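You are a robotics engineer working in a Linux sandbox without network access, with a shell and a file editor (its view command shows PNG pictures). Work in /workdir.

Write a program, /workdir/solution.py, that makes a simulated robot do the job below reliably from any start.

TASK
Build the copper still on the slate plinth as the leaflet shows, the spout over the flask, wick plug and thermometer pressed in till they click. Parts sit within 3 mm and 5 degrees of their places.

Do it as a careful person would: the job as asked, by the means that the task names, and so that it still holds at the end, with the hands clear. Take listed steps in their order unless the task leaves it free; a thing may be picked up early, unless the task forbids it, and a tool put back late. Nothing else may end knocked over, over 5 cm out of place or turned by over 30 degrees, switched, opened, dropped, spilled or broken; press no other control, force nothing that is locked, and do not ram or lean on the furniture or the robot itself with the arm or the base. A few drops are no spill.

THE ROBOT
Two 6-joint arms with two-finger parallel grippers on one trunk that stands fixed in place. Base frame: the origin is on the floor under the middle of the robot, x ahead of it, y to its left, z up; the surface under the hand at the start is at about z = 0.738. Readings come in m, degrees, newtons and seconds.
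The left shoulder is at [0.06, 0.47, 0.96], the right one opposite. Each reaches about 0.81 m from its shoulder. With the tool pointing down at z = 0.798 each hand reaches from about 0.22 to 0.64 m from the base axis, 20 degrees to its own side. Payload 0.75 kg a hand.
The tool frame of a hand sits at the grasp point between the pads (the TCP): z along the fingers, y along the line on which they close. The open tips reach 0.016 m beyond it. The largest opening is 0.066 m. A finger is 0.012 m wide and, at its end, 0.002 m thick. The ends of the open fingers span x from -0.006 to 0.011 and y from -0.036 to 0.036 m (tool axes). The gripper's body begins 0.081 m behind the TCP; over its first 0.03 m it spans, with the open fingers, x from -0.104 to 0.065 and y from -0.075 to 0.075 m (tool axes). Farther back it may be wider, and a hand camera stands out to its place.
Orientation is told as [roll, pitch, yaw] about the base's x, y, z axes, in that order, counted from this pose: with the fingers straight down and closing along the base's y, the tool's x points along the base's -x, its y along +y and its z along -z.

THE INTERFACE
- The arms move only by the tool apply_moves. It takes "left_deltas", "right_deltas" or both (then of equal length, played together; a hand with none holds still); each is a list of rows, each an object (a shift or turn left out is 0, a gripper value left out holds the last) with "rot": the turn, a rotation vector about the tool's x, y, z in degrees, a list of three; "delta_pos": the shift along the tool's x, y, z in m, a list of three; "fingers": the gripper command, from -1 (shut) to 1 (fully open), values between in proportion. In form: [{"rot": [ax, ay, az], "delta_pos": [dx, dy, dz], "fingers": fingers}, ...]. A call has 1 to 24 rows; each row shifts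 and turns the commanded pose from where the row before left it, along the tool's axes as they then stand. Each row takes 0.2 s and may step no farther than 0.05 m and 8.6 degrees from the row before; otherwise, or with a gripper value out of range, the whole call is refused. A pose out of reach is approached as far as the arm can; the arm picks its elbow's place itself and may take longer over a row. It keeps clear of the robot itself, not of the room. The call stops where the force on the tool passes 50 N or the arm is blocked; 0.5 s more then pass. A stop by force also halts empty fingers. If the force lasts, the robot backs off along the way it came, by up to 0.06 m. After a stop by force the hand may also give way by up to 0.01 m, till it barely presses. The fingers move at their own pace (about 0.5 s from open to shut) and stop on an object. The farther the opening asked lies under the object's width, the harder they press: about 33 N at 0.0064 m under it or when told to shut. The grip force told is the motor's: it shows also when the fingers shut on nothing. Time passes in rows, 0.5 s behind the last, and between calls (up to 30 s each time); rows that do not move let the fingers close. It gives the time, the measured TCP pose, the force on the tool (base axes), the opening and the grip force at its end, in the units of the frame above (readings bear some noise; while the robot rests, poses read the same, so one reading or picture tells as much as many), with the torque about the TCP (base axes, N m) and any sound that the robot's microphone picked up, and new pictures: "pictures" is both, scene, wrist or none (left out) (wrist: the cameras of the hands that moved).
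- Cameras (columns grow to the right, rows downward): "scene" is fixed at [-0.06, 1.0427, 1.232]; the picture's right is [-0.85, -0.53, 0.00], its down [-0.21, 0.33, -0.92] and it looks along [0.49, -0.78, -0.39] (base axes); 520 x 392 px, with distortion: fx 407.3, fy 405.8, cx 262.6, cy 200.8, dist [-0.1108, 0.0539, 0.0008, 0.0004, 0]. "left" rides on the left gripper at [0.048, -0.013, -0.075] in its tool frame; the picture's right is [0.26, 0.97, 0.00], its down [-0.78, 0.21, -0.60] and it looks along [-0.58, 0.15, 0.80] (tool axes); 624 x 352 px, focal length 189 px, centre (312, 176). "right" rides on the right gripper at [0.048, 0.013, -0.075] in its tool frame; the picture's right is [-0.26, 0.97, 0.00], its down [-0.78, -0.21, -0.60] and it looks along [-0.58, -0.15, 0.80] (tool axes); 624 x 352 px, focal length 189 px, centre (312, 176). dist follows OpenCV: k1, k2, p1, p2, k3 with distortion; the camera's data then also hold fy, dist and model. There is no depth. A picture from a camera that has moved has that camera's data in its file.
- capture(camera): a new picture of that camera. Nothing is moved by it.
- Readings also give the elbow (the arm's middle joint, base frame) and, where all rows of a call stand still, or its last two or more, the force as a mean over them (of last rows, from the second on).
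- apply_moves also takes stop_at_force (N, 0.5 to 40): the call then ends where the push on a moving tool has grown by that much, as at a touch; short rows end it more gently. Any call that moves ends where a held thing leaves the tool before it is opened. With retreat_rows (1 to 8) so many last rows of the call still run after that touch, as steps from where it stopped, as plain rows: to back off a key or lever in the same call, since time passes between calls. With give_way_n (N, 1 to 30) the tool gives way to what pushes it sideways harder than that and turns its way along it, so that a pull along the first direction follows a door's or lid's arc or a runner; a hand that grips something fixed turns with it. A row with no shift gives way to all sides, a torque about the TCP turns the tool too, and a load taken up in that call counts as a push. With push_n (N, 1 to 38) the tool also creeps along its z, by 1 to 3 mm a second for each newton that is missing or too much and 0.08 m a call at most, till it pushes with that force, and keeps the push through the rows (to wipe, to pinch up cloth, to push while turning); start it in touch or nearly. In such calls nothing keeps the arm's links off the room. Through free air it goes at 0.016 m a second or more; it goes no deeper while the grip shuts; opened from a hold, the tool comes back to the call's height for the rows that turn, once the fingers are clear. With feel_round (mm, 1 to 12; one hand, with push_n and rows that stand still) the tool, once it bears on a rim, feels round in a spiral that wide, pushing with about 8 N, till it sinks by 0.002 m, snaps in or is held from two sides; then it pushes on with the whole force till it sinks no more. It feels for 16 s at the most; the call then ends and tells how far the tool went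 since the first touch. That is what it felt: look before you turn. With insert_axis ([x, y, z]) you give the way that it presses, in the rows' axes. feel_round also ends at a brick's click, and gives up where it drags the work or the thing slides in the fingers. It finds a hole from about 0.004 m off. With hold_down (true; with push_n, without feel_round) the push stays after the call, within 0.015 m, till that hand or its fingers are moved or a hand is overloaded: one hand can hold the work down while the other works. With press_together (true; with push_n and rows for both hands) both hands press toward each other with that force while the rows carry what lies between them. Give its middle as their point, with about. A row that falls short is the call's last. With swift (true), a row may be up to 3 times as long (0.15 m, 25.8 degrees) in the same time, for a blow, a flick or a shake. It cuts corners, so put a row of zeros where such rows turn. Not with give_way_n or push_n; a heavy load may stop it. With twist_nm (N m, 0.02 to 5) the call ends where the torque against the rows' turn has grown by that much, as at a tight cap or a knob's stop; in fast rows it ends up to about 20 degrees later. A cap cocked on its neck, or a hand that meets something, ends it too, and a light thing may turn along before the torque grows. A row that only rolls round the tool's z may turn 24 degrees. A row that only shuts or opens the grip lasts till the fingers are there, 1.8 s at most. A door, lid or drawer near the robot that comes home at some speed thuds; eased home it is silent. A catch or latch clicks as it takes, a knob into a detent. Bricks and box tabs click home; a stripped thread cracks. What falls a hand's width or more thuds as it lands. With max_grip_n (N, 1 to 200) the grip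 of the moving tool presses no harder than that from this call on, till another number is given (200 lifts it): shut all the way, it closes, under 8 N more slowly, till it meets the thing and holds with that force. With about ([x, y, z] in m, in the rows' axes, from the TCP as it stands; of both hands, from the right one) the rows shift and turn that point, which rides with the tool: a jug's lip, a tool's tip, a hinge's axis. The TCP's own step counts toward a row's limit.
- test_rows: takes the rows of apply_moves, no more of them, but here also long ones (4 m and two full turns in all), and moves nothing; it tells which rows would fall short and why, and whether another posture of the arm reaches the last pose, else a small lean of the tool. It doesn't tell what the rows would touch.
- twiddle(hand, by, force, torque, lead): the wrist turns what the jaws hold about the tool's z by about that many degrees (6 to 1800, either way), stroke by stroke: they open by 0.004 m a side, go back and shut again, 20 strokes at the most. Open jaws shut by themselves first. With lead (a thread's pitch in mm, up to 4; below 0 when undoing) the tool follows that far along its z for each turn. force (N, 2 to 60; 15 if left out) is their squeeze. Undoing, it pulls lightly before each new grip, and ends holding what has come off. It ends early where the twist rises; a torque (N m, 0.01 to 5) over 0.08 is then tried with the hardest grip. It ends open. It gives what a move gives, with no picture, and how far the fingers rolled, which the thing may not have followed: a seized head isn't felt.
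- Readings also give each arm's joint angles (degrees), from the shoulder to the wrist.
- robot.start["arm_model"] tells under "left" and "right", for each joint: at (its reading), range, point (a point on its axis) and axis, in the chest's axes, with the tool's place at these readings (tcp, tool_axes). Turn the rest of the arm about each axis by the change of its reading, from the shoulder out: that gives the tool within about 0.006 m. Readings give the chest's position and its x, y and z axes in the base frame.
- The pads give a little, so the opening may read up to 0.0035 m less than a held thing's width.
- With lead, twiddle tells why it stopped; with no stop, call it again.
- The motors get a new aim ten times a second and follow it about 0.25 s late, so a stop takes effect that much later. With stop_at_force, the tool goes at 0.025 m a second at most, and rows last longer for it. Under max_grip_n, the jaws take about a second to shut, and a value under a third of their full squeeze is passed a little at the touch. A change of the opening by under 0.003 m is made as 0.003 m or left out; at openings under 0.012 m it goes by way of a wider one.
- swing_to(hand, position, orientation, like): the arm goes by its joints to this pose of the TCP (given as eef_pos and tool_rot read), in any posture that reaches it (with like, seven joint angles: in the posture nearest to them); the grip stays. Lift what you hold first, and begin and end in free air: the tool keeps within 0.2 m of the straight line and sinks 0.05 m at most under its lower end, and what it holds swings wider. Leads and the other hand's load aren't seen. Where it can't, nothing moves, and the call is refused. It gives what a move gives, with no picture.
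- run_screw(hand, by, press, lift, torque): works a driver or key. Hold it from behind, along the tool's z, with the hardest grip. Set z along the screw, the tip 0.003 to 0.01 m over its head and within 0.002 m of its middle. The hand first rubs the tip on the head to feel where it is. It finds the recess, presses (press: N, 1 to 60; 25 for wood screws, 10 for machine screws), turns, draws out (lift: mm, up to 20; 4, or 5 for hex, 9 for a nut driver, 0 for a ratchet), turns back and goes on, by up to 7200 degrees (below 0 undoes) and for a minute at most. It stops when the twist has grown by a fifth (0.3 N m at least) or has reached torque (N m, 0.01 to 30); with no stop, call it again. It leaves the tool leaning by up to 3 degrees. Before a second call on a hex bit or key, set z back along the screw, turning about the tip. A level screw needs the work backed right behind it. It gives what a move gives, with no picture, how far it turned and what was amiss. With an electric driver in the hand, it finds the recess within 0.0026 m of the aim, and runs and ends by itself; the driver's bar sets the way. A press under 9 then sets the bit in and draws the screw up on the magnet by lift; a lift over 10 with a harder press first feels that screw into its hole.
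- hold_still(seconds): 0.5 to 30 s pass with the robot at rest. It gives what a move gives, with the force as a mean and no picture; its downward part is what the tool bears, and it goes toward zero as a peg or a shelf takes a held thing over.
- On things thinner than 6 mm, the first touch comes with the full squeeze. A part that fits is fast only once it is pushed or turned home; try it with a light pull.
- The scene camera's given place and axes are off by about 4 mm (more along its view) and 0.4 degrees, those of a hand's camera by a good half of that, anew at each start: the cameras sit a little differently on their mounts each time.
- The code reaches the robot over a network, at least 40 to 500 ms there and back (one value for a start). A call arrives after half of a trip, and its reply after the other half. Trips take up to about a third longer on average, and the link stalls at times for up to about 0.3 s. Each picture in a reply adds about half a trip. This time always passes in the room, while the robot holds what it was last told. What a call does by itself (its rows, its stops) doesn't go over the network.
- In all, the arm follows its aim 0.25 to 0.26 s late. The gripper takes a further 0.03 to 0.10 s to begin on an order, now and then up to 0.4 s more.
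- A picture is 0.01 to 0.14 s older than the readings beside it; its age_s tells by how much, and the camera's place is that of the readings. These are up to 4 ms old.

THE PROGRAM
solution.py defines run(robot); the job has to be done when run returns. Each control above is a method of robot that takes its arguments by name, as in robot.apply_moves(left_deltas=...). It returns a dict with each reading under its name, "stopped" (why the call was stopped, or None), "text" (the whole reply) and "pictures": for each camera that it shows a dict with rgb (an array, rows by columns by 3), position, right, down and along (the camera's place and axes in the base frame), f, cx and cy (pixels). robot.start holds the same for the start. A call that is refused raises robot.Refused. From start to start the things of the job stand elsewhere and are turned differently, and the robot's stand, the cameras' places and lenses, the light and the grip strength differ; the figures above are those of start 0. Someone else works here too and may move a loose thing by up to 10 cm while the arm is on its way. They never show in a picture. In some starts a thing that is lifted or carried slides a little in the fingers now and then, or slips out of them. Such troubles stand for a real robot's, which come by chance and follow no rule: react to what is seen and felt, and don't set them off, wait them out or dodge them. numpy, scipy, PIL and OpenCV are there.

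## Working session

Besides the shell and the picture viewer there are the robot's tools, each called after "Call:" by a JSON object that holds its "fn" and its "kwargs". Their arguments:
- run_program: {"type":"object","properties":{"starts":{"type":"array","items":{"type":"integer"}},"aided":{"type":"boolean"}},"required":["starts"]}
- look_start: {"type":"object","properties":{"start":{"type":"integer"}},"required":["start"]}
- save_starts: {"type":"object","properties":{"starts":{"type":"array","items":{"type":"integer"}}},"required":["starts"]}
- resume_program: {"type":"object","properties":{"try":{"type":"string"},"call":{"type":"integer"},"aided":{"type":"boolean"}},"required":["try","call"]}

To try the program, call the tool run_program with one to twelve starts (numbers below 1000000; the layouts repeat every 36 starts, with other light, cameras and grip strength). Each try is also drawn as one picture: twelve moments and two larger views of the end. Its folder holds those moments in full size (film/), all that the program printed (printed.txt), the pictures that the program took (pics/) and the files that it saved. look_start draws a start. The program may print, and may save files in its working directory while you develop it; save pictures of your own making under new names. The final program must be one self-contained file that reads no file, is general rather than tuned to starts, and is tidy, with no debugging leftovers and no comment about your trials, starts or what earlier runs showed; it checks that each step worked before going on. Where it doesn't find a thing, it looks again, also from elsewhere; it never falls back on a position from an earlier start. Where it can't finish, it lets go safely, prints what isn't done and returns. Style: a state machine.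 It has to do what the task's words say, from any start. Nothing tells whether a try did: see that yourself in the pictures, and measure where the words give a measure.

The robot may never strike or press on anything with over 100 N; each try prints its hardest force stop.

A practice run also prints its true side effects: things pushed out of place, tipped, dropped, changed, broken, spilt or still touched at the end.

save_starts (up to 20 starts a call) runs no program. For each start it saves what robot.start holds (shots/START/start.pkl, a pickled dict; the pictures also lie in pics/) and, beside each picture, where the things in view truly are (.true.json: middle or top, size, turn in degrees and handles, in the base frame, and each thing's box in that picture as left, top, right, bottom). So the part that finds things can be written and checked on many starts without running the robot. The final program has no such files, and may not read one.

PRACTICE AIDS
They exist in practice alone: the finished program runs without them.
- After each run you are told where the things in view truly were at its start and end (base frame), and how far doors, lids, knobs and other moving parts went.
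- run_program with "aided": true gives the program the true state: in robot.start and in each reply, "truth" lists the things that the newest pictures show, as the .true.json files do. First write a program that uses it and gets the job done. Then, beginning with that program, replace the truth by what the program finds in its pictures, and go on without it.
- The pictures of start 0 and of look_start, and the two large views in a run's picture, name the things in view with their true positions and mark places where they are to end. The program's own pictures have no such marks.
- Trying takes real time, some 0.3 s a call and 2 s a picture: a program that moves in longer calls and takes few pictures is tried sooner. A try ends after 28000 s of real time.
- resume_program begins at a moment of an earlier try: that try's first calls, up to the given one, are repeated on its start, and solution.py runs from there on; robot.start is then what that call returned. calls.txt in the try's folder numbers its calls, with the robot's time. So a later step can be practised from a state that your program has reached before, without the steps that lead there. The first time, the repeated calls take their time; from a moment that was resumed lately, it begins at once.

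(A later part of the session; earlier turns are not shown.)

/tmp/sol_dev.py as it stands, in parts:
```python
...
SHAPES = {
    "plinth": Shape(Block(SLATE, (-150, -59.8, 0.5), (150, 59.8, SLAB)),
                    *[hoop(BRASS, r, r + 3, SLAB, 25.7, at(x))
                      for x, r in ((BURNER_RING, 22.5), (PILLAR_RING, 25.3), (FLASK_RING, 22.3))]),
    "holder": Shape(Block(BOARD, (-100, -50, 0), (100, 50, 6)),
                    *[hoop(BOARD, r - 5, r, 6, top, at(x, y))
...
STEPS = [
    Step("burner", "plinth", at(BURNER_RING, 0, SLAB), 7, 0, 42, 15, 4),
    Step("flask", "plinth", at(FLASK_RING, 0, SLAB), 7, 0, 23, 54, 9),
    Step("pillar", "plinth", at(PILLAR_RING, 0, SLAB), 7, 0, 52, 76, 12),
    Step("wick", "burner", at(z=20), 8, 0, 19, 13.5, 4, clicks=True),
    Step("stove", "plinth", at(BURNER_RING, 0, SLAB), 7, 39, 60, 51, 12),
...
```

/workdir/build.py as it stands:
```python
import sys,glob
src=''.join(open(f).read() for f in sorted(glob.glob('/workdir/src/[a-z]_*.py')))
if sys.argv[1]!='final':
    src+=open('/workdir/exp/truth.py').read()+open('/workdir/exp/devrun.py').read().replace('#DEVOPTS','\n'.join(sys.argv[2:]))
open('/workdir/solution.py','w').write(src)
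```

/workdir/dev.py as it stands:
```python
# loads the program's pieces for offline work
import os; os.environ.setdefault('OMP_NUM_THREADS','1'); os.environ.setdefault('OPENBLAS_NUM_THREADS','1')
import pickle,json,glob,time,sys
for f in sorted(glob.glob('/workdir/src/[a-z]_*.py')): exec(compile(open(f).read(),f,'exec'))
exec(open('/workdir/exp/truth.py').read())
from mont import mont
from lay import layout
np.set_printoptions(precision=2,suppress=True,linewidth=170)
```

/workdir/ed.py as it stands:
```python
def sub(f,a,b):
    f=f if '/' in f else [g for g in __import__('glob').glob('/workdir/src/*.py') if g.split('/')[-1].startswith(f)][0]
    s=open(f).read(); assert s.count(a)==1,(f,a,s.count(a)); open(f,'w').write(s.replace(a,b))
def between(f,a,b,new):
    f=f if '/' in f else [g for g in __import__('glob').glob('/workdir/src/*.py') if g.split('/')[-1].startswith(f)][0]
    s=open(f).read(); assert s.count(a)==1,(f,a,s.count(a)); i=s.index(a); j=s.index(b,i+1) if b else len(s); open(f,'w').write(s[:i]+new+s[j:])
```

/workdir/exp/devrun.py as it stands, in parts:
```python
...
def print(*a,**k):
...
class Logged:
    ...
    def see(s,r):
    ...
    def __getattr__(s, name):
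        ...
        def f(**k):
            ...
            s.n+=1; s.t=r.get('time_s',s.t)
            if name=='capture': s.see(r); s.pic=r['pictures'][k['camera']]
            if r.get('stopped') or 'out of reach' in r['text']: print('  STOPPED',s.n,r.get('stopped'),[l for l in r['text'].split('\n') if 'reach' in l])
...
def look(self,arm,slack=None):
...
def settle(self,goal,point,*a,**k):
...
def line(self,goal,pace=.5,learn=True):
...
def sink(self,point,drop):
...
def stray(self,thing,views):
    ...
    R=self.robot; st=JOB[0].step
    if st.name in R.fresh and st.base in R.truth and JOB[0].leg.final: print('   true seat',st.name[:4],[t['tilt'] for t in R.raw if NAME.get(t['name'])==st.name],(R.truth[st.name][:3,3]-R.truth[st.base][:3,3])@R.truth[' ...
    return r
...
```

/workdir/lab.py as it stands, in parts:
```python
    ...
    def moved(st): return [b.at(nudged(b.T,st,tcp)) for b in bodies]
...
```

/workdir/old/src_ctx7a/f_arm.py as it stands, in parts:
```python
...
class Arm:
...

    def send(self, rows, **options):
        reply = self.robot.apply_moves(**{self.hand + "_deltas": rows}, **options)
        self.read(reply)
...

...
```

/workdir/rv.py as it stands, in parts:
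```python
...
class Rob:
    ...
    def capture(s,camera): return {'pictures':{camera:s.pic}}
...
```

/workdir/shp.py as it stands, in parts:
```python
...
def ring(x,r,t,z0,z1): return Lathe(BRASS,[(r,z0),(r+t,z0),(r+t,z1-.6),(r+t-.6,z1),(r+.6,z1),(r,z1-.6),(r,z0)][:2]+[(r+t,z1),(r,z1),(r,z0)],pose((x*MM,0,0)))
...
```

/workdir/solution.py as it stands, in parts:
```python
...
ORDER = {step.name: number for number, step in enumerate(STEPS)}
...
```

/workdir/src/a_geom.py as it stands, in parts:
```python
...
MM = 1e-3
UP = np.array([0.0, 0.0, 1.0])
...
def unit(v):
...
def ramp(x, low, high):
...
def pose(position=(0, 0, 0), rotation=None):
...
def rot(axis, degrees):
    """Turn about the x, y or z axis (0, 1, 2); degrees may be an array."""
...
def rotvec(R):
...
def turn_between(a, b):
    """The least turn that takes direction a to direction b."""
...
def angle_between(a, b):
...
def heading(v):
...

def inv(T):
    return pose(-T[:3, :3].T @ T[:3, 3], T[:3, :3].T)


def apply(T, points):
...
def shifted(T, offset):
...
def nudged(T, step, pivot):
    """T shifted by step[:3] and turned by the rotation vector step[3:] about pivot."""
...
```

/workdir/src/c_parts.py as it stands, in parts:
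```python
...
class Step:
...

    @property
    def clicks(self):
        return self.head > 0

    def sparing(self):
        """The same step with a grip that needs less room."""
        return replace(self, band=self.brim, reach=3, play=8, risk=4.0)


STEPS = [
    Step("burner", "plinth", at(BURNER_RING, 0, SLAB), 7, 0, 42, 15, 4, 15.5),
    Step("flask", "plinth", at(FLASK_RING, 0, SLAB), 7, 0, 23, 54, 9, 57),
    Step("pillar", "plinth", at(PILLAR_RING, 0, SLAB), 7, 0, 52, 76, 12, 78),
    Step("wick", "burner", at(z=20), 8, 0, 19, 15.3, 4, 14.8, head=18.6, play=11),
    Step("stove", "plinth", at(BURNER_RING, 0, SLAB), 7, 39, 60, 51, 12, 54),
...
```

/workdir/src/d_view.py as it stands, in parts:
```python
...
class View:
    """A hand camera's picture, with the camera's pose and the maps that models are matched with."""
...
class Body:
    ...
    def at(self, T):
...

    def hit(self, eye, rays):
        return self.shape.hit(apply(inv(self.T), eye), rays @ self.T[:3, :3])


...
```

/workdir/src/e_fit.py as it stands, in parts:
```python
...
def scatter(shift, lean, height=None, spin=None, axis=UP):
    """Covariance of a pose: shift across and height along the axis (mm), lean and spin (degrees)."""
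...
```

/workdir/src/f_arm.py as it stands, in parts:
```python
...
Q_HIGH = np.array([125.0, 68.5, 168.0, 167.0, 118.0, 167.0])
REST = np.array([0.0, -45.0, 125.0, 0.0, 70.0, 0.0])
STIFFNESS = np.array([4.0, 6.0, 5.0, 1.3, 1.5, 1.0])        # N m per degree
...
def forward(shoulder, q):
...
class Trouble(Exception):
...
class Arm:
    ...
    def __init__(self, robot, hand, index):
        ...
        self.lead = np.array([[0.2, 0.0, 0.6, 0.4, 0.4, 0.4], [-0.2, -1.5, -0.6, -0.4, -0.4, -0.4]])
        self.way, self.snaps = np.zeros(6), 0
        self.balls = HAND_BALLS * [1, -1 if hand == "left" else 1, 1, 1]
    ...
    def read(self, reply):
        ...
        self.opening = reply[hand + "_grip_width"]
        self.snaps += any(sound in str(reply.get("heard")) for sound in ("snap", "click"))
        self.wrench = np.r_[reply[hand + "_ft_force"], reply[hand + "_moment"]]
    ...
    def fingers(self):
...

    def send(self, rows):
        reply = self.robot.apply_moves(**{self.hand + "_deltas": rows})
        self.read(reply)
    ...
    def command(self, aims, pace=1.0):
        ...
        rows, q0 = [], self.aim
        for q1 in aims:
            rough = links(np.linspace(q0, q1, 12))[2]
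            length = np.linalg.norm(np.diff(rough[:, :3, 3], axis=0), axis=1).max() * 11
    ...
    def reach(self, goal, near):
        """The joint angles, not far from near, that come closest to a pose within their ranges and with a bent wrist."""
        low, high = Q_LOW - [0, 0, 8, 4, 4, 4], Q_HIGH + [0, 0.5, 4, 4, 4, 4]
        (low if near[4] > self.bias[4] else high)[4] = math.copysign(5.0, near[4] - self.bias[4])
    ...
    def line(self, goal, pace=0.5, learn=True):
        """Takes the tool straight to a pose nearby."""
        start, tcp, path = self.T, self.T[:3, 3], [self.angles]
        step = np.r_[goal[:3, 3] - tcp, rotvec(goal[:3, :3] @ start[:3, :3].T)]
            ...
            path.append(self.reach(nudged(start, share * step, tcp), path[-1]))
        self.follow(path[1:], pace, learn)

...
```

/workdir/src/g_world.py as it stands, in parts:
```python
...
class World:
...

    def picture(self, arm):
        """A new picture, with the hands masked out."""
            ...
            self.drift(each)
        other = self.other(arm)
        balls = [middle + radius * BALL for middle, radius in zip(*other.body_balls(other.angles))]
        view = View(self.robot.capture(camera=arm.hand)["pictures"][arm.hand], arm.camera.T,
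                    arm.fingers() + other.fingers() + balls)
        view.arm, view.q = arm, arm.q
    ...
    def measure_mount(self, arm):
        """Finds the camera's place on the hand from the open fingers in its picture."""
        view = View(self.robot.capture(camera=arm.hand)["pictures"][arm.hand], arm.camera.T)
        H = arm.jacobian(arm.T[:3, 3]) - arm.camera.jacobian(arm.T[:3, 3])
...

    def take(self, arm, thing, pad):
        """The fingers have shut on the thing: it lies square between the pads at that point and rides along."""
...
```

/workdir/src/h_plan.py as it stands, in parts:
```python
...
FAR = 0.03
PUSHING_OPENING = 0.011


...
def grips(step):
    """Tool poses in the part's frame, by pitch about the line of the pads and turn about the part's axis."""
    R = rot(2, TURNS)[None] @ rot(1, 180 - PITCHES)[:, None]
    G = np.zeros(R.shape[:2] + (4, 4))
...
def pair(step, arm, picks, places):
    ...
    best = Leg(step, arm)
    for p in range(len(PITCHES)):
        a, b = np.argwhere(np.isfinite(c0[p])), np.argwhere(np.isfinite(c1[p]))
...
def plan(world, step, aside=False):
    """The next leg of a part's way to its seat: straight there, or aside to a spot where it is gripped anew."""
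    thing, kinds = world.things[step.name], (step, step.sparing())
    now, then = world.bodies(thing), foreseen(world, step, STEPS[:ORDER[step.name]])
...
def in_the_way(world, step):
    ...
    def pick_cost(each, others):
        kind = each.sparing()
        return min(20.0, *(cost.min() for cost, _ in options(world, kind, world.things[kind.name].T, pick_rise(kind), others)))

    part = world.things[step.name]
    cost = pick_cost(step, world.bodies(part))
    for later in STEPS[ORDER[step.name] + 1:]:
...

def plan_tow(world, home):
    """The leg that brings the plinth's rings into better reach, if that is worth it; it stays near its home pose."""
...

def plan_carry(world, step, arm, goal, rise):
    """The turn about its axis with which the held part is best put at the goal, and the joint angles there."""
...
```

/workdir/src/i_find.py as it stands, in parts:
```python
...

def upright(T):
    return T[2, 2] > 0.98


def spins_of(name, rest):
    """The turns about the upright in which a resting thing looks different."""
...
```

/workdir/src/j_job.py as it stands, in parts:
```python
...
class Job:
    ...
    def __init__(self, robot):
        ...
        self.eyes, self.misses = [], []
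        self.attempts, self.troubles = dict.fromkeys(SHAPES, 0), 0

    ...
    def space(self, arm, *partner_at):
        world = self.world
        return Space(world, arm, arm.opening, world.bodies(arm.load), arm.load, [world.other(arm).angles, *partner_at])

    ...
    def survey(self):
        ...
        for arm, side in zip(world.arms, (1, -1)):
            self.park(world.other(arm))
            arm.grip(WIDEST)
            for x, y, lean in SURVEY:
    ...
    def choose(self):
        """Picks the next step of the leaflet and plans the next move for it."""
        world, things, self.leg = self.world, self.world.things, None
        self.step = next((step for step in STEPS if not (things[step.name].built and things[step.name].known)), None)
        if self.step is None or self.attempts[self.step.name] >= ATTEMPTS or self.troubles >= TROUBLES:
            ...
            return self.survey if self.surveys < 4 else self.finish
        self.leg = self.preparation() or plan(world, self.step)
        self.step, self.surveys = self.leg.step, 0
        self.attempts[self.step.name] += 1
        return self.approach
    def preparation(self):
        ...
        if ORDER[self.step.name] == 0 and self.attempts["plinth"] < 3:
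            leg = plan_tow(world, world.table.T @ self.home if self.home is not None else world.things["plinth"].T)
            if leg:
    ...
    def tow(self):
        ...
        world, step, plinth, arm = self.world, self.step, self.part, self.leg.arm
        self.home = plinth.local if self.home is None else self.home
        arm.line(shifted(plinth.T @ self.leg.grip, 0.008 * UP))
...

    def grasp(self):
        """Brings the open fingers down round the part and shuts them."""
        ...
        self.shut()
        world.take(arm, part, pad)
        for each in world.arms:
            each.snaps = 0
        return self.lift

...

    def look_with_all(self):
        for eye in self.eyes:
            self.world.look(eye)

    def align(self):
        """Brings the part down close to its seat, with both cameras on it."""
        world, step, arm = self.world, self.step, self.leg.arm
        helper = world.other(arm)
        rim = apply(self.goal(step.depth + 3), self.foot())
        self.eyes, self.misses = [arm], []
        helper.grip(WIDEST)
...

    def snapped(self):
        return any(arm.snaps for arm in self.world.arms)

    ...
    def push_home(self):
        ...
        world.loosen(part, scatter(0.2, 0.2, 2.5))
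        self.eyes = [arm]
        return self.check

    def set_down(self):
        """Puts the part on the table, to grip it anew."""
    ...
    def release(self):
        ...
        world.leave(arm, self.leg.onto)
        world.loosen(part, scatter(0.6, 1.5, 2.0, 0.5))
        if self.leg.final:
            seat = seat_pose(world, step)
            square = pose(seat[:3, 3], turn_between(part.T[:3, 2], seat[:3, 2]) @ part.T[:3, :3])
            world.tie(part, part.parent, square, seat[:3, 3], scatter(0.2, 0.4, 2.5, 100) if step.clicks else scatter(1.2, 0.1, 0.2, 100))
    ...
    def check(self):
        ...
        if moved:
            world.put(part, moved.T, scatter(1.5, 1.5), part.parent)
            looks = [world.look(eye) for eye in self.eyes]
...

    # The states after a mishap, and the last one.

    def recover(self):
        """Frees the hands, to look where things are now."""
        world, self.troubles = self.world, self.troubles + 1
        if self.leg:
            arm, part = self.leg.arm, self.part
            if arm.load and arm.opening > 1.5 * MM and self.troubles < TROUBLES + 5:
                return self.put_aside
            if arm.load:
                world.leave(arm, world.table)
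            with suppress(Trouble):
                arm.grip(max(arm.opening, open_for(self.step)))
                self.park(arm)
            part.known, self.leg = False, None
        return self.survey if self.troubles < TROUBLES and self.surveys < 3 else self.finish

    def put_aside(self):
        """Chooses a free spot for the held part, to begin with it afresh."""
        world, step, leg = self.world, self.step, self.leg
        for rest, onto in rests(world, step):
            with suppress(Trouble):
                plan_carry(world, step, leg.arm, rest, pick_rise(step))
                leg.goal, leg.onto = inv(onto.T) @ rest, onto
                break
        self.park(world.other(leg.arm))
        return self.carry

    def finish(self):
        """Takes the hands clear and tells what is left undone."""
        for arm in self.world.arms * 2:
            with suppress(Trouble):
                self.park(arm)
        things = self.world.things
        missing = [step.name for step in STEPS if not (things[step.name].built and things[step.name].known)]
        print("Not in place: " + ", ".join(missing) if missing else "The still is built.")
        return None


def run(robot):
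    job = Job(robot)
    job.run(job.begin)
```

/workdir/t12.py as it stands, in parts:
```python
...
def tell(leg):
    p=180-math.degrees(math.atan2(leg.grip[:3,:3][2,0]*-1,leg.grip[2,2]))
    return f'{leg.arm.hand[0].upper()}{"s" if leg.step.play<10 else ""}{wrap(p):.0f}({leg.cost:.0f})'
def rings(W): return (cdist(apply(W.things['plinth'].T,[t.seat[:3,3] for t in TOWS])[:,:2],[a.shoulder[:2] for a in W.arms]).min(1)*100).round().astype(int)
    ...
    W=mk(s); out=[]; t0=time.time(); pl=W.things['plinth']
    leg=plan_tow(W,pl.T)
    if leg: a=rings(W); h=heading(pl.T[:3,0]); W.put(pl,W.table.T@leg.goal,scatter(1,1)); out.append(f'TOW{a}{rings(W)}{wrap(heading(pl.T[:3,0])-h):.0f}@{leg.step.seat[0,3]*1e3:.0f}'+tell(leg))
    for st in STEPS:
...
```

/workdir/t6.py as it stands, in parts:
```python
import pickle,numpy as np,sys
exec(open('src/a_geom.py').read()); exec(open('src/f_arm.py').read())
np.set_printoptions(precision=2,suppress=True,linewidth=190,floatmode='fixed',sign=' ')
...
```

```bash
cd /workdir && cat > z.py <<'E'
from ov import *
np.set_printoptions(precision=2,suppress=True,linewidth=170)
for run in ('023_start64','023_start53','023_start67'):
  M={'left':[],'right':[]}
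  for f in sorted(glob.glob(f'runs/{run}/looks/*.pkl')):
    l=pickle.load(open(f,'rb')); p=l['pic']; C=pose(p['position'],np.array([p['right'],p['down'],p['along']]).T)
    T=forward(SHOULDER[l['hand']],l['q'][l['hand']=='right']); M[l['hand']].append((l['n'],l['state'],inv(T)@C))
  for h,m in M.items():
    P=np.array([x[2][:3,3] for x in m]); d=(P-np.median(P,0))*1e3; n=np.linalg.norm(d,axis=1)
    print(run,h,len(m),np.percentile(n,[50,90,99]),[(m[i][0],m[i][1],round(n[i],1)) for i in np.flatnonzero(n>.5)])
print(p.keys(),p['position'],p['right'])
E
python z.py; python ov.py 023_start64 boiler 170 1 520 522 both; cp v/o.png v/o1.png;  python ov.py 023_start64 pipe 170 1 1062 1077 1063 1078; python -c "
import cv2,numpy as np
cv2.imwrite('v/o.png',np.vstack([cv2.imread('v/o1.png'),cv2.imread('v/o.png')]))"
```

```text
023_start64 left 103 [0.86 1.16 2.22] [(100, 'align', np.float64(0.7)), (104, 'align', np.float64(0.7)), (108, 'insert', np.float64(0.7)), (114, 'lower', np.float64(0.7)), (129, 'check', np.float64(0.7)), (149, 'align', np.float64(1.0)), (157, 'align', np.float64(1.0)), (161, 'insert', np.float64(1.0)), (171, 'lower', np.float64(1.0)), (185, 'check', np.float64(0.9)), (297, 'align', np.float64(1.1)), (301, 'align', np.float64(1.0)), (305, 'insert', np.float64(1.0)), (320, 'press', np.float64(1.1)), (323, 'retry', np.float64(1.1)), (327, 'insert', np.float64(1.1)), (337, 'press', np.float64(1.1)), (340, 'retry', np.float64(1.1)), (344, 'insert', np.float64(1.1)), (355, 'press', np.float64(1.1)), (358, 'retry', np.float64(1.1)), (362, 'insert', np.float64(1.1)), (372, 'press', np.float64(1.1)), (375, 'retry', np.float64(1.1)), (379, 'insert', np.float64(1.1)), (390, 'press', np.float64(1.1)), (393, 'retry', np.float64(1.1)), (397, 'insert', np.float64(1.1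)), (407, 'press', np.float64(1.1)), (410, 'retry', np.float64(1.1)), (414, 'insert', np.float64(1.1)), (426, 'press', np.float64(1.2)), (429, 'retry', np.float64(1.2)), (433, 'insert', np.float64(1.2)), (454, 'check', np.float64(1.2)), (476, 'align', np.float64(0.7)), (483, 'align', np.float64(0.9)), (488, 'align', np.float64(0.9)), (492, 'insert', np.float64(0.9)), (507, 'lower', np.float64(0.9)), (515, 'check', np.float64(0.9)), (676, 'approach', np.float64(1.2)), (678, 'grasp', np.float64(0.5)), (689, 'lift', np.float64(0.5)), (691, 'carry', np.float64(0.5)), (701, 'check', np.float64(0.6)), (721, 'align', np.float64(0.9)), (726, 'align', np.float64(1.1)), (731, 'align', np.float64(1.1)), (735, 'insert', np.float64(1.2)), (742, 'lower', np.float64(1.2)), (757, 'check', np.float64(1.2)), (761, 'approach', np.float64(2.5)), (772, 'lift', np.float64(1.3)), (775, 'carry', np.float64(2.2)), (979, 'align', np.float64(0.5)), (989, 'insert', np.float64(0.5)), (1024, 'check', np.float64(0.6)), (1102, 'align', np.float64(1.1)), (1106, 'align', np.float64(1.1)), (1110, 'insert', np.float64(1.1)), (1119, 'lower', np.float64(1.1)), (1127, 'check', np.float64(1.1)), (1148, 'align', np.float64(0.9)), (1155, 'align', np.float64(0.9)), (1159, 'insert', np.float64(0.9)), (1187, 'check', np.float64(0.9))]
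023_start64 right 151 [0.32 1.22 2.31] [(52, 'inspect', np.float64(0.9)), (54, 'inspect', np.float64(1.3)), (57, 'inspect', np.float64(0.9)), (62, 'approach', np.float64(0.6)), (84, 'approach', np.float64(1.0)), (97, 'carry', np.float64(0.8)), (103, 'align', np.float64(0.7)), (135, 'approach', np.float64(1.1)), (184, 'check', np.float64(1.8)), (191, 'approach', np.float64(0.6)), (206, 'carry', np.float64(1.5)), (252, 'approach', np.float64(1.5)), (265, 'carry', np.float64(1.2)), (291, 'lift', np.float64(0.9)), (294, 'carry', np.float64(0.6)), (300, 'align', np.float64(0.6)), (326, 'insert', np.float64(0.5)), (339, 'retry', np.float64(0.7)), (459, 'approach', np.float64(0.7)), (470, 'lift', np.float64(0.7)), (473, 'carry', np.float64(0.8)), (520, 'approach', np.float64(1.8)), (522, 'grasp', np.float64(2.3)), (571, 'approach', np.float64(0.5)), (587, 'carry', np.float64(1.2)), (594, 'align', np.float64(0.6)), (629, 'grasp', np.float64(0.5)), (639, 'carry', np.float64(2.8)), (705, 'approach', np.float64(0.7)), (718, 'carry', np.float64(2.3)), (734, 'insert', np.float64(1.6)), (791, 'approach', np.float64(1.8)), (852, 'approach', np.float64(0.6)), (863, 'lift', np.float64(0.9)), (866, 'carry', np.float64(0.5)), (911, 'approach', np.float64(0.5)), (976, 'carry', np.float64(0.8)), (1029, 'approach', np.float64(0.7)), (1031, 'grasp', np.float64(0.9)), (1042, 'lift', np.float64(0.6)), (1045, 'carry', np.float64(0.6)), (1051, 'align', np.float64(1.3)), (1062, 'lower', np.float64(1.8)), (1132, 'approach', np.float64(1.3)), (1145, 'carry', np.float64(0.9)), (1158, 'insert', np.float64(2.0))]
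023_start53 left 104 [0.48 0.8  1.07] [(298, 'align', np.float64(0.5)), (306, 'align', np.float64(0.7)), (310, 'insert', np.float64(0.7)), (322, 'lower', np.float64(0.7)), (330, 'check', np.float64(0.7)), (380, 'check', np.float64(0.6)), (386, 'approach', np.float64(1.0)), (397, 'carry', np.float64(0.8)), (431, 'align', np.float64(0.8)), (436, 'align', np.float64(0.8)), (440, 'insert', np.float64(0.8)), (449, 'lower', np.float64(0.8)), (455, 'check', np.float64(0.8)), (460, 'approach', np.float64(0.6)), (462, 'grasp', np.float64(1.1)), (470, 'carry', np.float64(0.6)), (501, 'align', np.float64(0.5)), (508, 'align', np.float64(0.9)), (512, 'insert', np.float64(1.0)), (521, 'lower', np.float64(1.0)), (536, 'check', np.float64(1.0)), (542, 'approach', np.float64(0.8)), (554, 'carry', np.float64(0.6)), (590, 'align', np.float64(0.5)), (599, 'align', np.float64(0.6)), (603, 'insert', np.float64(0.6)), (610, 'retry', np.float64(0.6)), (614, 'insert', np.float64(0.6)), (631, 'lower', np.float64(0.6)), (639, 'check', np.float64(0.6)), (718, 'carry', np.float64(0.7)), (728, 'check', np.float64(0.6)), (797, 'approach', np.float64(0.8)), (809, 'lift', np.float64(0.5)), (811, 'carry', np.float64(1.8)), (823, 'check', np.float64(0.6)), (850, 'align', np.float64(0.6)), (854, 'insert', np.float64(0.6)), (868, 'lower', np.float64(0.6)), (882, 'check', np.float64(0.6)), (1077, 'align', np.float64(0.7)), (1081, 'insert', np.float64(0.7)), (1092, 'lower', np.float64(0.7)), (1100, 'check', np.float64(0.7)), (1126, 'align', np.float64(0.5)), (1130, 'insert', np.float64(0.6)), (1225, 'align', np.float64(0.8)), (1229, 'insert', np.float64(0.8)), (1252, 'press', np.float64(0.7)), (1257, 'check', np.float64(0.7))]
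023_start53 right 146 [0.31 0.74 1.78] [(62, 'approach', np.float64(0.7)), (164, 'tow', np.float64(0.6)), (169, 'approach', np.float64(0.5)), (186, 'carry', np.float64(1.5)), (227, 'approach', np.float64(1.0)), (237, 'carry', np.float64(0.7)), (277, 'approach', np.float64(0.9)), (335, 'approach', np.float64(0.6)), (337, 'grasp', np.float64(2.1)), (349, 'carry', np.float64(0.6)), (423, 'carry', np.float64(1.2)), (498, 'carry', np.float64(1.1)), (584, 'lift', np.float64(0.9)), (587, 'carry', np.float64(1.0)), (732, 'approach', np.float64(0.8)), (753, 'carry', np.float64(1.5)), (761, 'align', np.float64(0.5)), (764, 'align', np.float64(0.7)), (828, 'approach', np.float64(0.7)), (842, 'carry', np.float64(0.5)), (849, 'align', np.float64(0.6)), (867, 'lower', np.float64(0.7)), (887, 'approach', np.float64(1.1)), (940, 'retry', np.float64(0.6)), (1010, 'carry', np.float64(0.8)), (1056, 'approach', np.float64(0.6)), (1076, 'align', np.float64(0.7)), (1080, 'insert', np.float64(2.0)), (1091, 'lower', np.float64(0.5)), (1105, 'approach', np.float64(0.7)), (1117, 'carry', np.float64(1.2)), (1204, 'approach', np.float64(0.7)), (1206, 'grasp', np.float64(0.6)), (1260, 'push_home', np.float64(1.0))]
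023_start67 left 99 [0.35 0.79 1.35] [(75, 'carry', np.float64(1.0)), (128, 'align', np.float64(0.7)), (135, 'align', np.float64(0.8)), (139, 'insert', np.float64(0.8)), (150, 'lower', np.float64(0.8)), (160, 'check', np.float64(0.8)), (186, 'align', np.float64(0.7)), (192, 'align', np.float64(0.7)), (196, 'insert', np.float64(0.7)), (201, 'lower', np.float64(0.7)), (215, 'check', np.float64(0.7)), (248, 'approach', np.float64(0.5)), (250, 'grasp', np.float64(0.6)), (304, 'approach', np.float64(0.7)), (353, 'check', np.float64(1.4)), (360, 'approach', np.float64(0.5)), (362, 'grasp', np.float64(1.4)), (376, 'carry', np.float64(1.0)), (426, 'carry', np.float64(1.1)), (436, 'insert', np.float64(1.2)), (470, 'approach', np.float64(0.9)), (557, 'approach', np.float64(0.8)), (570, 'carry', np.float64(0.6)), (628, 'align', np.float64(0.6)), (631, 'align', np.float64(0.7)), (635, 'insert', np.float64(0.7)), (642, 'lower', np.float64(0.7)), (657, 'check', np.float64(0.7))]
023_start67 right 87 [0.56 0.95 1.42] [(52, 'inspect', np.float64(1.0)), (55, 'inspect', np.float64(0.9)), (78, 'align', np.float64(0.7)), (83, 'align', np.float64(0.7)), (87, 'insert', np.float64(0.7)), (95, 'lower', np.float64(0.7)), (110, 'check', np.float64(0.7)), (115, 'approach', np.float64(0.9)), (125, 'carry', np.float64(1.0)), (138, 'insert', np.float64(0.6)), (180, 'lift', np.float64(0.8)), (183, 'carry', np.float64(0.7)), (195, 'insert', np.float64(1.3)), (214, 'check', np.float64(0.6)), (231, 'carry', np.float64(0.8)), (298, 'check', np.float64(0.6)), (320, 'align', np.float64(0.8)), (326, 'align', np.float64(0.9)), (330, 'align', np.float64(0.9)), (334, 'insert', np.float64(0.9)), (343, 'lower', np.float64(0.9)), (354, 'check', np.float64(1.0)), (386, 'align', np.float64(0.5)), (390, 'insert', np.float64(0.5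)), (401, 'lower', np.float64(0.5)), (410, 'check', np.float64(0.5)), (429, 'align', np.float64(0.7)), (433, 'align', np.float64(0.7)), (437, 'insert', np.float64(0.7)), (447, 'retry', np.float64(0.7)), (451, 'insert', np.float64(0.7)), (458, 'lower', np.float64(0.6)), (465, 'check', np.float64(0.6)), (487, 'align', np.float64(0.7)), (492, 'align', np.float64(0.8)), (496, 'align', np.float64(0.9)), (500, 'insert', np.float64(0.9)), (506, 'lower', np.float64(0.9)), (520, 'check', np.float64(0.9)), (575, 'align', np.float64(0.7)), (580, 'align', np.float64(0.7)), (584, 'insert', np.float64(0.7)), (594, 'lower', np.float64(0.7)), (608, 'check', np.float64(0.7)), (613, 'approach', np.float64(1.1)), (615, 'grasp', np.float64(0.5)), (681, 'align', np.float64(0.6)), (688, 'align', np.float64(0.5)), (692, 'insert', np.float64(0.5)), (704, 'lower', np.float64(0.5)), (718, 'check', np.float64(0.5)), (722, 'approach', np.float64(1.2)), (733, 'carry', np.float64(2.4)), (836, 'check', np.float64(0.6))]
dict_keys(['position', 'right', 'down', 'along', 'f', 'cx', 'cy', 'age_s', 'rgb']) [ 0.44 -0.03  1.06] [-0.84  0.06  0.54]
```

View /workdir/v/o.png

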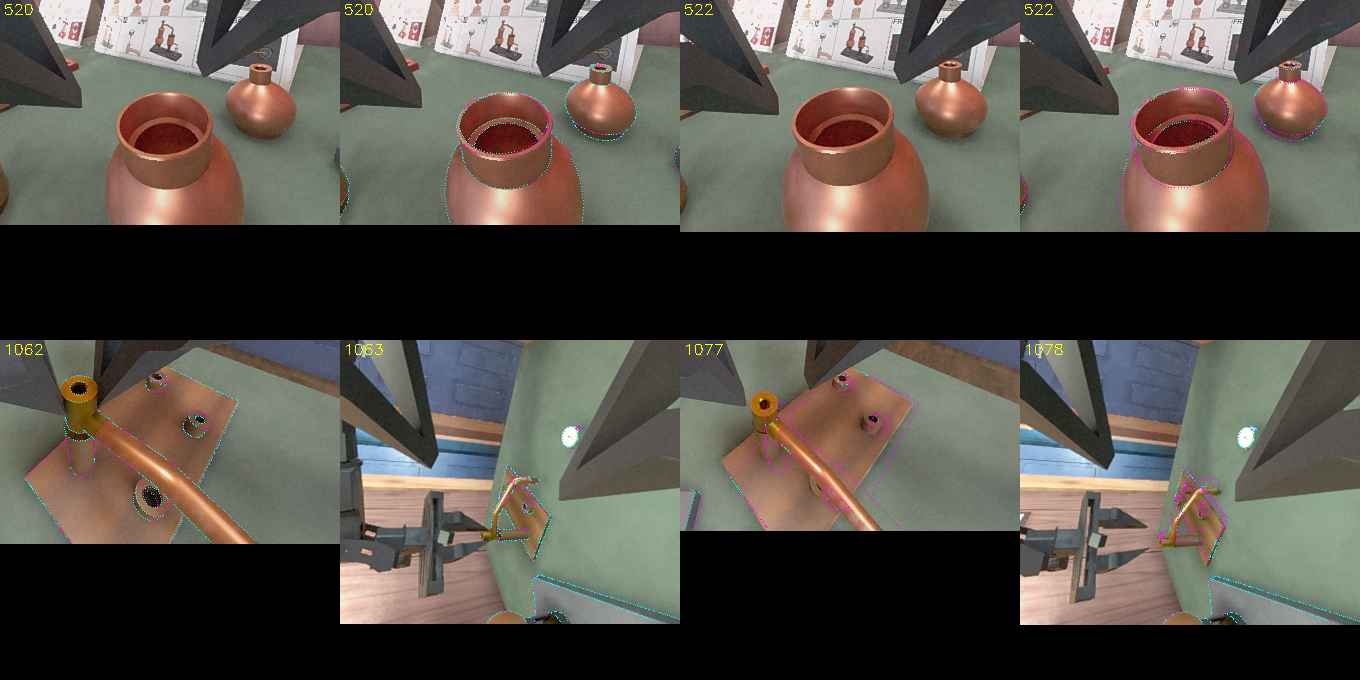

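```bash
cd /workdir && cat > e.py <<'E'
from ed import *
# geometry
open('src/a_geom.py','a').write('''

def blend(start, end, share):
    """The pose that lies a share of the way from one pose to another."""
    return nudged(start, share * np.r_[(end - start)[:3, 3], rotvec(end @ inv(start))], start[:3, 3])
''')
# arm
sub('f_','REST = np','SHOULDER_END, ELBOW_END = 69.9, 15.5\nREST = np')
sub('f_','''        self.snaps += any(sound in str(reply.get("heard")) for sound in ("snap", "click"))''','''        self.snapped |= any(sound in str(reply.get("heard")) for sound in ("snap", "click"))''')
sub('f_','self.way, self.snaps = np.zeros(6), 0','self.way, self.snapped = np.zeros(6), False')
sub('f_','''    def send(self, rows):
        reply = self.robot.apply_moves(**{self.hand + "_deltas": rows})''','''    def send(self, rows, **options):
        reply = self.robot.apply_moves(**{self.hand + "_deltas": rows}, **options)''')
sub('f_','''        for q1 in aims:
''','''        for q1 in np.clip(aims, [-174, -100, ELBOW_END, -174, -104, -174], [174, SHOULDER_END, 177, 174, 125, 174]):
''')
sub('f_','Q_LOW - [0, 0, 8, 4, 4, 4]','Q_LOW - [0, 0, 3.5, 4, 4, 4]')
between('f_','''        start, tcp, path = self.T''','        self.follow(path[1:]','''        start, path = self.T, [self.angles]
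        length = np.linalg.norm(self.miss(goal, start[:3, 3]) * [1, 1, 1, 0.1, 0.1, 0.1])
        for share in np.linspace(0, 1, 2 + int(length / 0.012))[1:]:
            path.append(self.reach(blend(start, goal, share), path[-1]))
''')
# world
between('g_','    def picture(self, arm):','        other = self.other(arm)','''    def shoot(self, arm):
        """A picture from the resting arm, with the readings that go with it."""
        reply = arm.send([{"delta_pos": [0.0, 0.0, 0.0]}], pictures="wrist")
        self.other(arm).read(reply)
        for each in self.arms:
            self.drift(each)
        return reply["pictures"][arm.hand]

    def picture(self, arm):
        """A new view, with the hands masked out."""
        shot = self.shoot(arm)
''')
sub('g_','''        view = View(self.robot.capture(camera=arm.hand)["pictures"][arm.hand], arm.camera.T,
                    arm.fingers() + other.fingers() + balls)''','''        view = View(shot, arm.camera.T, arm.fingers() + other.fingers() + balls)''')
sub('g_','View(self.robot.capture(camera=arm.hand)["pictures"][arm.hand], arm.camera.T)','View(self.shoot(arm), arm.camera.T)')
between('g_','    def take(self, arm, thing, pad):',None,'''    def take(self, arm, thing):
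        """The fingers have shut on the thing: it rides along with them."""
        self.drift(arm, 0.03)
        self.hang(thing, arm)
        arm.load, arm.load_merit, thing.built = thing, 0.55, False
        self.loosen(thing, scatter(0.4, 1.5, 2.0, 0.7, axis=arm.T[:3, 1]))

    def square(self, arm, pad):
        """Takes in that the axis of the load runs square between the pads, at that point (in the tool frame)."""
        T, across, pad = arm.load.T, arm.T[:3, 1], apply(arm.T, pad)
        axis = T[:3, 2]
        point = T[:3, 3] + axis * ((pad - T[:3, 3]) @ axis)
        squared = turn_between(axis, axis - across * (axis @ across))
        T = nudged(T, np.r_[across * ((pad - point) @ across), rotvec(squared)], point)
        noise = scatter(100, 0, 0.3, axis=across) + scatter(0, 100, 0, 0.5, axis=unit(np.cross(across, axis)))
        self.tie(arm.load, arm, T, point, noise)

    def leave(self, arm, parent):
        """The fingers have opened: the load stays on the parent."""
        self.drift(arm, 0.03)
        self.hang(arm.load, parent)
        arm.load = None

    def lay(self, thing):
        """Takes in that the thing rests on the table."""
        T, middle = thing.T, thing.body.middle
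        if upright(T):
            T = nudged(T, np.r_[0, 0, 0, rotvec(turn_between(T[:3, 2], UP))], middle)
        T = shifted(T, (self.floor - thing.body.at(T).bottom) * UP)
        self.tie(thing, self.table, T, middle, scatter(100, 0.2 if upright(T) else 100, 0.3, 100))
''')
sub('d_','''    def hit(self, eye, rays):
        return self.shape''','''    @property
    def bottom(self):
        return apply(self.T, np.vstack([self.shape.points, self.shape.creases[:, :3]]))[:, 2].min()

    def hit(self, eye, rays):
        return self.shape''')
sub('i_','''def upright(T):
    return T[2, 2] > 0.98


''','')
sub('a_','def inv(T):','''def upright(T):
    return T[2, 2] > 0.98


def inv(T):''')
# parts
sub('c_','''
    @property
    def clicks''','''    endwise: bool = False   # the fingers close along its axis

    @property
    def clicks''')
sub('c_','''play=8, risk=4.0)
''','''play=8, risk=4.0)

    def kinds(self):
        """The step with each of its grips; a lying plug can also be fetched by its ends."""
        length = SHAPES[self.name].high[2] / MM
        by_ends = replace(self, width=length, band=length / 2, reach=5, play=12, risk=5.0, endwise=True)
        return [self, self.sparing()] + [by_ends] * self.clicks
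''')
# planner
sub('h_','''    R = rot(2, TURNS)[None] @ rot(1, 180 - PITCHES)[:, None]''','''    R = rot(2, TURNS)[None] @ (rot(0, np.array([90, -90])) if step.endwise else rot(1, 180 - PITCHES))[:, None]''')
sub('h_','for p in range(len(PITCHES)):','for p in range(len(c0)):')
sub('h_','world.things[step.name], (step, step.sparing())','world.things[step.name], step.kinds()')
between('h_','''        kind = each.sparing()
''','''
    part = world.things[step.name]''','''        return min(20.0, *(cost.min() for kind in each.kinds()[1:]
                           for cost, _ in options(world, kind, world.things[kind.name].T, pick_rise(kind), others)))
''')
between('h_','def plan_tow(world, home):','def plan_carry','''def towed(T, ring, shift):
    """The plinth's pose after one of its rings was pulled by that shift; it trails behind the ring."""
    for _ in range(6):
        pin = apply(T, ring)
        lever = pin - T[:3, 3]
        T = nudged(T, np.r_[shift, np.cross(lever, shift) / (DRAG_RADIUS ** 2 + lever @ lever)] / 6, pin)
    return T


def plan_tow(world, home):
    """The leg that brings the plinth's rings into better reach, if that is worth it; it stays near its home pose."""
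    plinth, rings = world.things["plinth"], np.array([tow.seat[:3, 3] for tow in TOWS])
    outline = plinth.shape.solids[0].creases[::5, :3]

    def hardship(T, leeway=1.0):
        reach = cdist(apply(T, rings)[:, :2], [arm.shoulder[:2] for arm in world.arms]).min(1)
        strayed = max(np.linalg.norm((T - home)[:2, 3]) / 0.044, angle_between(T[:3, 0], home[:3, 0]) / 26) > leeway
        return np.sum((np.maximum(reach - [0.62, 0.63, 0.64], 0) / 0.02) ** 2) + 100 * strayed

    worth = hardship(plinth.T, 1.08) - (4 if plinth.moved else 10)
    choices = [(tow, towed(plinth.T, ring, np.r_[shift, 0])) for tow, ring in zip(TOWS, rings) for shift in 0.08 * disc(33)]
    least = np.minimum(room(world, apply(plinth.T, outline), plinth) - 0.002, 0.012)
    picks = {(id(tow), arm): rate(Space(world, arm, open_for(tow), world.bodies()), plinth.T @ tow.seat @ grips(tow), pick_rise(tow))
             for tow in TOWS for arm in world.arms}
    for tow, goal in sorted(((tow, T) for tow, T in choices if hardship(T) < worth), key=lambda each: hardship(each[1])):
        arms = [arm for arm in world.arms if picks[id(tow), arm][0].min() < 7]
        swept = np.linspace(apply(plinth.T, outline), apply(goal, outline), 4)[1:]
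        if arms and (room(world, swept.reshape(-1, 3), plinth).reshape(3, -1) > least).all():
            for arm in arms:
                space = Space(world, arm, open_for(tow), world.bodies(plinth))
                leg = pair(tow, arm, picks[id(tow), arm], rate(space, goal @ tow.seat @ grips(tow), pick_rise(tow)))
                if np.isfinite(leg.cost) and np.abs(leg.place - leg.pick).max() < 60:
                    return replace(leg, grip=tow.seat @ leg.grip, onto=world.table, goal=inv(world.table.T) @ goal)
    return None


''')
sub('h_','PUSHING_OPENING = 0.011','PUSHING_OPENING = 0.011\nDRAG_RADIUS = 0.088     # the mean distance of the plinth\'s friction from its middle')
# job
sub('j_','self.attempts, self.troubles = dict.fromkeys(SHAPES, 0), 0','self.attempts, self.troubles, self.fumbles = dict.fromkeys(SHAPES, 0), 0, 0')
sub('j_','''        self.leg = self.preparation() or plan(world, self.step)
        self.step, self.surveys = self.leg.step, 0
''','''        self.surveys = self.fumbles = 0
        for arm in world.arms:
            arm.snapped = False
        aside, height, lean = self.misplacement()
        if self.step.clicks and aside < 3.2 and height < self.step.depth - 1.5 and lean < 14:
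            return self.push_home
        self.leg = self.preparation() or plan(world, self.step)
        self.step = self.leg.step
''')
between('j_','''        self.home = plinth.local if''','    def grasp(self):','''        self.home, plinth.moved = self.home if plinth.moved else plinth.local, True
        arm.line(shifted(plinth.T @ self.leg.grip, 0.008 * UP))
        self.see_part(arm)
        arm.settle(shifted(plinth.T @ self.leg.grip, 0.004 * UP), pad_point(step), 1.0)
        arm.sink(pad_point(step), 0.012)
        arm.relax()
        self.shut()
        start, end = arm.T, self.target() @ inv(plinth.T) @ arm.T
        for share in (0.25, 0.5, 0.75, 1.0):
            hold = inv(arm.T) @ plinth.T
            arm.line(blend(start, end, share), pace=0.15, learn=False)
            T = arm.T @ hold
            world.put(plinth, pose(np.r_[T[:2, 3], world.floor], rot(2, heading(T[:3, 0]))), scatter(3, 0.02, 0.1, 2.5))
            self.see_part(arm, scatter(8, 0, 0, 6))
        arm.relax()
        arm.grip(open_for(step))
        world.loosen(plinth, scatter(1, 0, 0, 1))
        arm.line(shifted(arm.T, 0.04 * UP), pace=0.3)
        self.see_part(arm, scatter(8, 0, 0, 6))
        return self.choose

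''')
sub('j_','''            leg = plan_tow(world, world.table.T @ self.home if self.home is not None else world.things["plinth"].T)''','''            leg = plan_tow(world, world.table.T @ self.home if plinth.moved else plinth.T)''')
sub('j_','''        world = self.world
        if ORDER[self.step.name] == 0 and self.attempts["plinth"] < 3:''','''        world, plinth = self.world, self.world.things["plinth"]
        if self.attempts["plinth"] < 5 and not any(thing.known and thing.parent is plinth for thing in world.things.values()):''')
sub('j_','''        world.take(arm, part, pad)
        for each in world.arms:
            each.snaps = 0
''','''        world.take(arm, part)
        if not step.endwise:
            world.square(arm, pad)
''')
sub('j_','return any(arm.snaps for','return any(arm.snapped for')
sub('j_','''    def look_with_all(self):
        for eye in self.eyes:
            self.world.look(eye)
''','''    def look_with_all(self):
        """Looks with each camera that is on the work; what the part is to go on has to be there."""
        root = self.leg.onto
        while root.parent is not self.world.table:
            root = root.parent
        seen = [self.world.look(eye, {root: scatter(6, 0, 0, 5)})[1] for eye in self.eyes]
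        told = [each.get(thing) for each in seen for thing in (root, self.leg.onto)]
        if False in told and True not in told:
            raise Trouble(f"the {root.name} is not where it was")
''')
sub('j_','''        world.loosen(part, scatter(0.6, 1.5, 2.0, 0.5))
''','''        world.loosen(part, scatter(0.6, 1.5, 2.0, 0.5))
        if part.parent is world.table:
            world.lay(part)
''')
between('j_','''            world.put(part, moved.T''','    # The states after a mishap','''            world.put(part, moved.T, scatter(2.5, 1.5), part.parent)
            looks = [world.look(eye) for eye in self.eyes]
            if part.parent is world.table:
                world.lay(part)
        if not any(seen.get(part) for _, seen in looks) and not self.snapped():
            raise Trouble(f"the {part.name} has not stayed where it was put")
        aside, height, lean = self.misplacement()
        true_enough = np.linalg.norm((part.T - drawn_place(world, step))[:2, 3]) < 2.2 * MM or self.attempts[step.name] >= 3
        part.built = self.snapped() if step.clicks else max(aside, height) < 2.8 and lean < 3.5 and true_enough
        return self.choose

''')
sub('j_','''    def snapped(self):
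        return any(''','''    def snapped(self):
        return self.step.clicks and any(''')
between('j_','    def recover(self):','    def finish(self):','''    def recover(self):
        """Frees the hands, to look where things are now."""
        world = self.world
        self.troubles, self.fumbles = self.troubles + 1, self.fumbles + 1
        for arm in world.arms:
            if arm.load and abs(arm.opening / MM - self.step.width) < 6 and self.fumbles < 4 and not self.is_down():
                return self.put_aside
        for arm in self.eyes:
            with suppress(Trouble):
                self.let_go(arm)
        if self.eyes:
            self.part.built |= self.snapped()
            self.part.known = self.part.built
        self.leg, self.eyes = None, []
        return self.survey if self.troubles < TROUBLES and self.surveys < 3 else self.finish

    def is_down(self):
        """Whether the held part is in its seat or on the table, where it can be let go."""
        aside, height, _ = self.misplacement()
        return self.snapped() or self.part.body.bottom < self.world.floor + 0.006 or aside < 5 and height < min(self.step.depth - 2, 10)

    def let_go(self, arm):
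        """Opens the fingers, with whatever they hold let down on what is under it, and draws them up."""
        if arm.load:
            self.world.leave(arm, self.world.table)
            with suppress(Trouble):
                arm.relax()
                if arm.opening > 2 * MM and not self.is_down():
                    arm.sink(np.zeros(3), self.part.body.bottom - self.world.floor)
        arm.grip(max(arm.opening, open_for(self.step)))
        if self.space(arm).gaps(arm.angles[None]).min() < 0.02:
            arm.line(shifted(arm.T, pick_rise(self.step) * UP), pace=0.3)

    def put_aside(self):
        """Chooses a free spot for the held part, to begin with it afresh."""
        world, step, leg = self.world, self.step, self.leg
        self.eyes = [leg.arm]
        with suppress(Trouble):
            self.park(world.other(leg.arm))
        for rest, onto in rests(world, STEPS[ORDER[step.name]]):
            if leg.final or np.linalg.norm(rest - self.target()) > 0.02:
                with suppress(Trouble):
                    plan_carry(world, step, leg.arm, rest, pick_rise(step))
                    leg.goal, leg.onto = inv(onto.T) @ rest, onto
                    aside, height, _ = self.misplacement()
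                    return self.lift if aside < 10 and height < step.depth + step.over else self.carry
        raise Trouble(f"there is no free spot for the {step.name}")

''')
sub('j_','''        world, things, self.leg = self.world, self.world.things, None
''','''        world, things = self.world, self.world.things
        self.leg, self.eyes = None, []
''')
sub('j_','''        self.park(world.other(arm))
        self.go(arm, arm.reach(over(25), q))''','''        self.eyes = [arm]
        self.park(world.other(arm))
        self.go(arm, arm.reach(over(25), q))''')
sub('j_','''        self.eyes = [arm]
        return self.check

    def set_down''','''        return self.check

    def set_down''')
sub('exp/devrun.py',"if name=='capture': s.see(r); s.pic=r['pictures'][k['camera']]","if k.get('pictures'): s.see(r); s.pic=r['pictures']['left' if 'left_deltas' in k else 'right']")
sub('exp/devrun.py',"and JOB[0].leg.final:","and (not JOB[0].leg or JOB[0].leg.final):")
sub('./t12.py','''    leg=plan_tow(W,pl.T)
    if leg: a=''','''    home=pl.T
    while (leg:=plan_tow(W,home)): pl.moved=True; a=''')
sub('./t12.py','''{"s" if leg.step.play<10 else ""}''','''{"s" if leg.step.play<10 else "e"*leg.step.endwise}''')
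E
python e.py && cat pall.sh && (python t12.py 2 3 6 15 17 5 > o1.txt 2>&1 & python t12.py 19 20 21 24 28 32 > o2.txt 2>&1; wait; cat o1.txt o2.txt)
```

```text
#!/bin/bash
(python $1 $(seq 0 17) > o1.txt 2>&1 &  python $1 $(seq 18 35) > o2.txt 2>&1; wait); cat o1.txt o2.txt
2 TOW[61 72 79][57 68 75]-3@35R46(6) burn:FAIL wick:Re179(11)R55(5) stov:FAIL 26s
3 TOW[60 71 78][56 67 73]-7@35R46(5) TOW[56 67 73][59 66 72]-19@-85R12(1) 17s
6 TOW[62 72 78][58 67 74]4@35L46(5) 61s
15 TOW[71 62 57][64 59 56]-18@-85L46(9) 18s
17 TOW[72 62 56][66 59 55]-23@-85R46(5) boil:FAIL colu:Ls55(11)R36(3) 31s
5  16s
19 TOW[58 70 77][53 65 73]-1@35R36(3) wick:Re-174(11)R55(5) 29s
20 TOW[59 69 75][56 65 70]-10@35R36(3) 19s
21 TOW[78 66 59][73 62 54]2@35R24(2) wick:FAIL stov:Rs55(12) 36s
24 wick:R-100(9)R-45(5) 31s
28 TOW[70 64 62][64 62 62]-13@-85R36(3) pipe:R12(6)HR36(4) 37s
32 TOW[73 63 57][68 60 55]-15@-85R46(9) 22s
```

```bash
cd /workdir && cat > e.py <<'E'
from ed import *
sub('h_','''        strayed = max(''','''        reach[0] += 0.03 * ramp(reach[0] - reach[1], 0.08, 0.12)     # the hand has to come round the pillar
        strayed = max(''')
sub('h_','[0].min() < 7]','[0].min() < 5.5]')
E
python e.py; (python t12.py 21 15 6 > o1.txt 2>&1 & python t12.py 17 32 3 > o2.txt 2>&1; wait; cat o1.txt o2.txt)
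```

```text
21 TOW[78 66 59][73 62 55]-5@108R12(1) TOW[73 62 55][73 63 57]-21@-85R46(10) wick:R-88(11)R46(8) 41s
15 TOW[71 62 57][64 59 56]-18@-85L46(9) 17s
6 TOW[62 72 78][58 67 74]4@35L46(5) 59s
17 TOW[72 62 56][66 59 55]-23@-85R46(5) boil:FAIL colu:Ls55(11)R36(3) 30s
32 TOW[73 63 57][68 60 55]-15@-85R46(9) 23s
3 TOW[60 71 78][56 67 73]-7@35R46(5) TOW[56 67 73][59 66 72]-19@-85R12(1) 17s
```

```bash
cd /workdir && python build.py dev && python -c "import solution"
```

```text
(no output)
```

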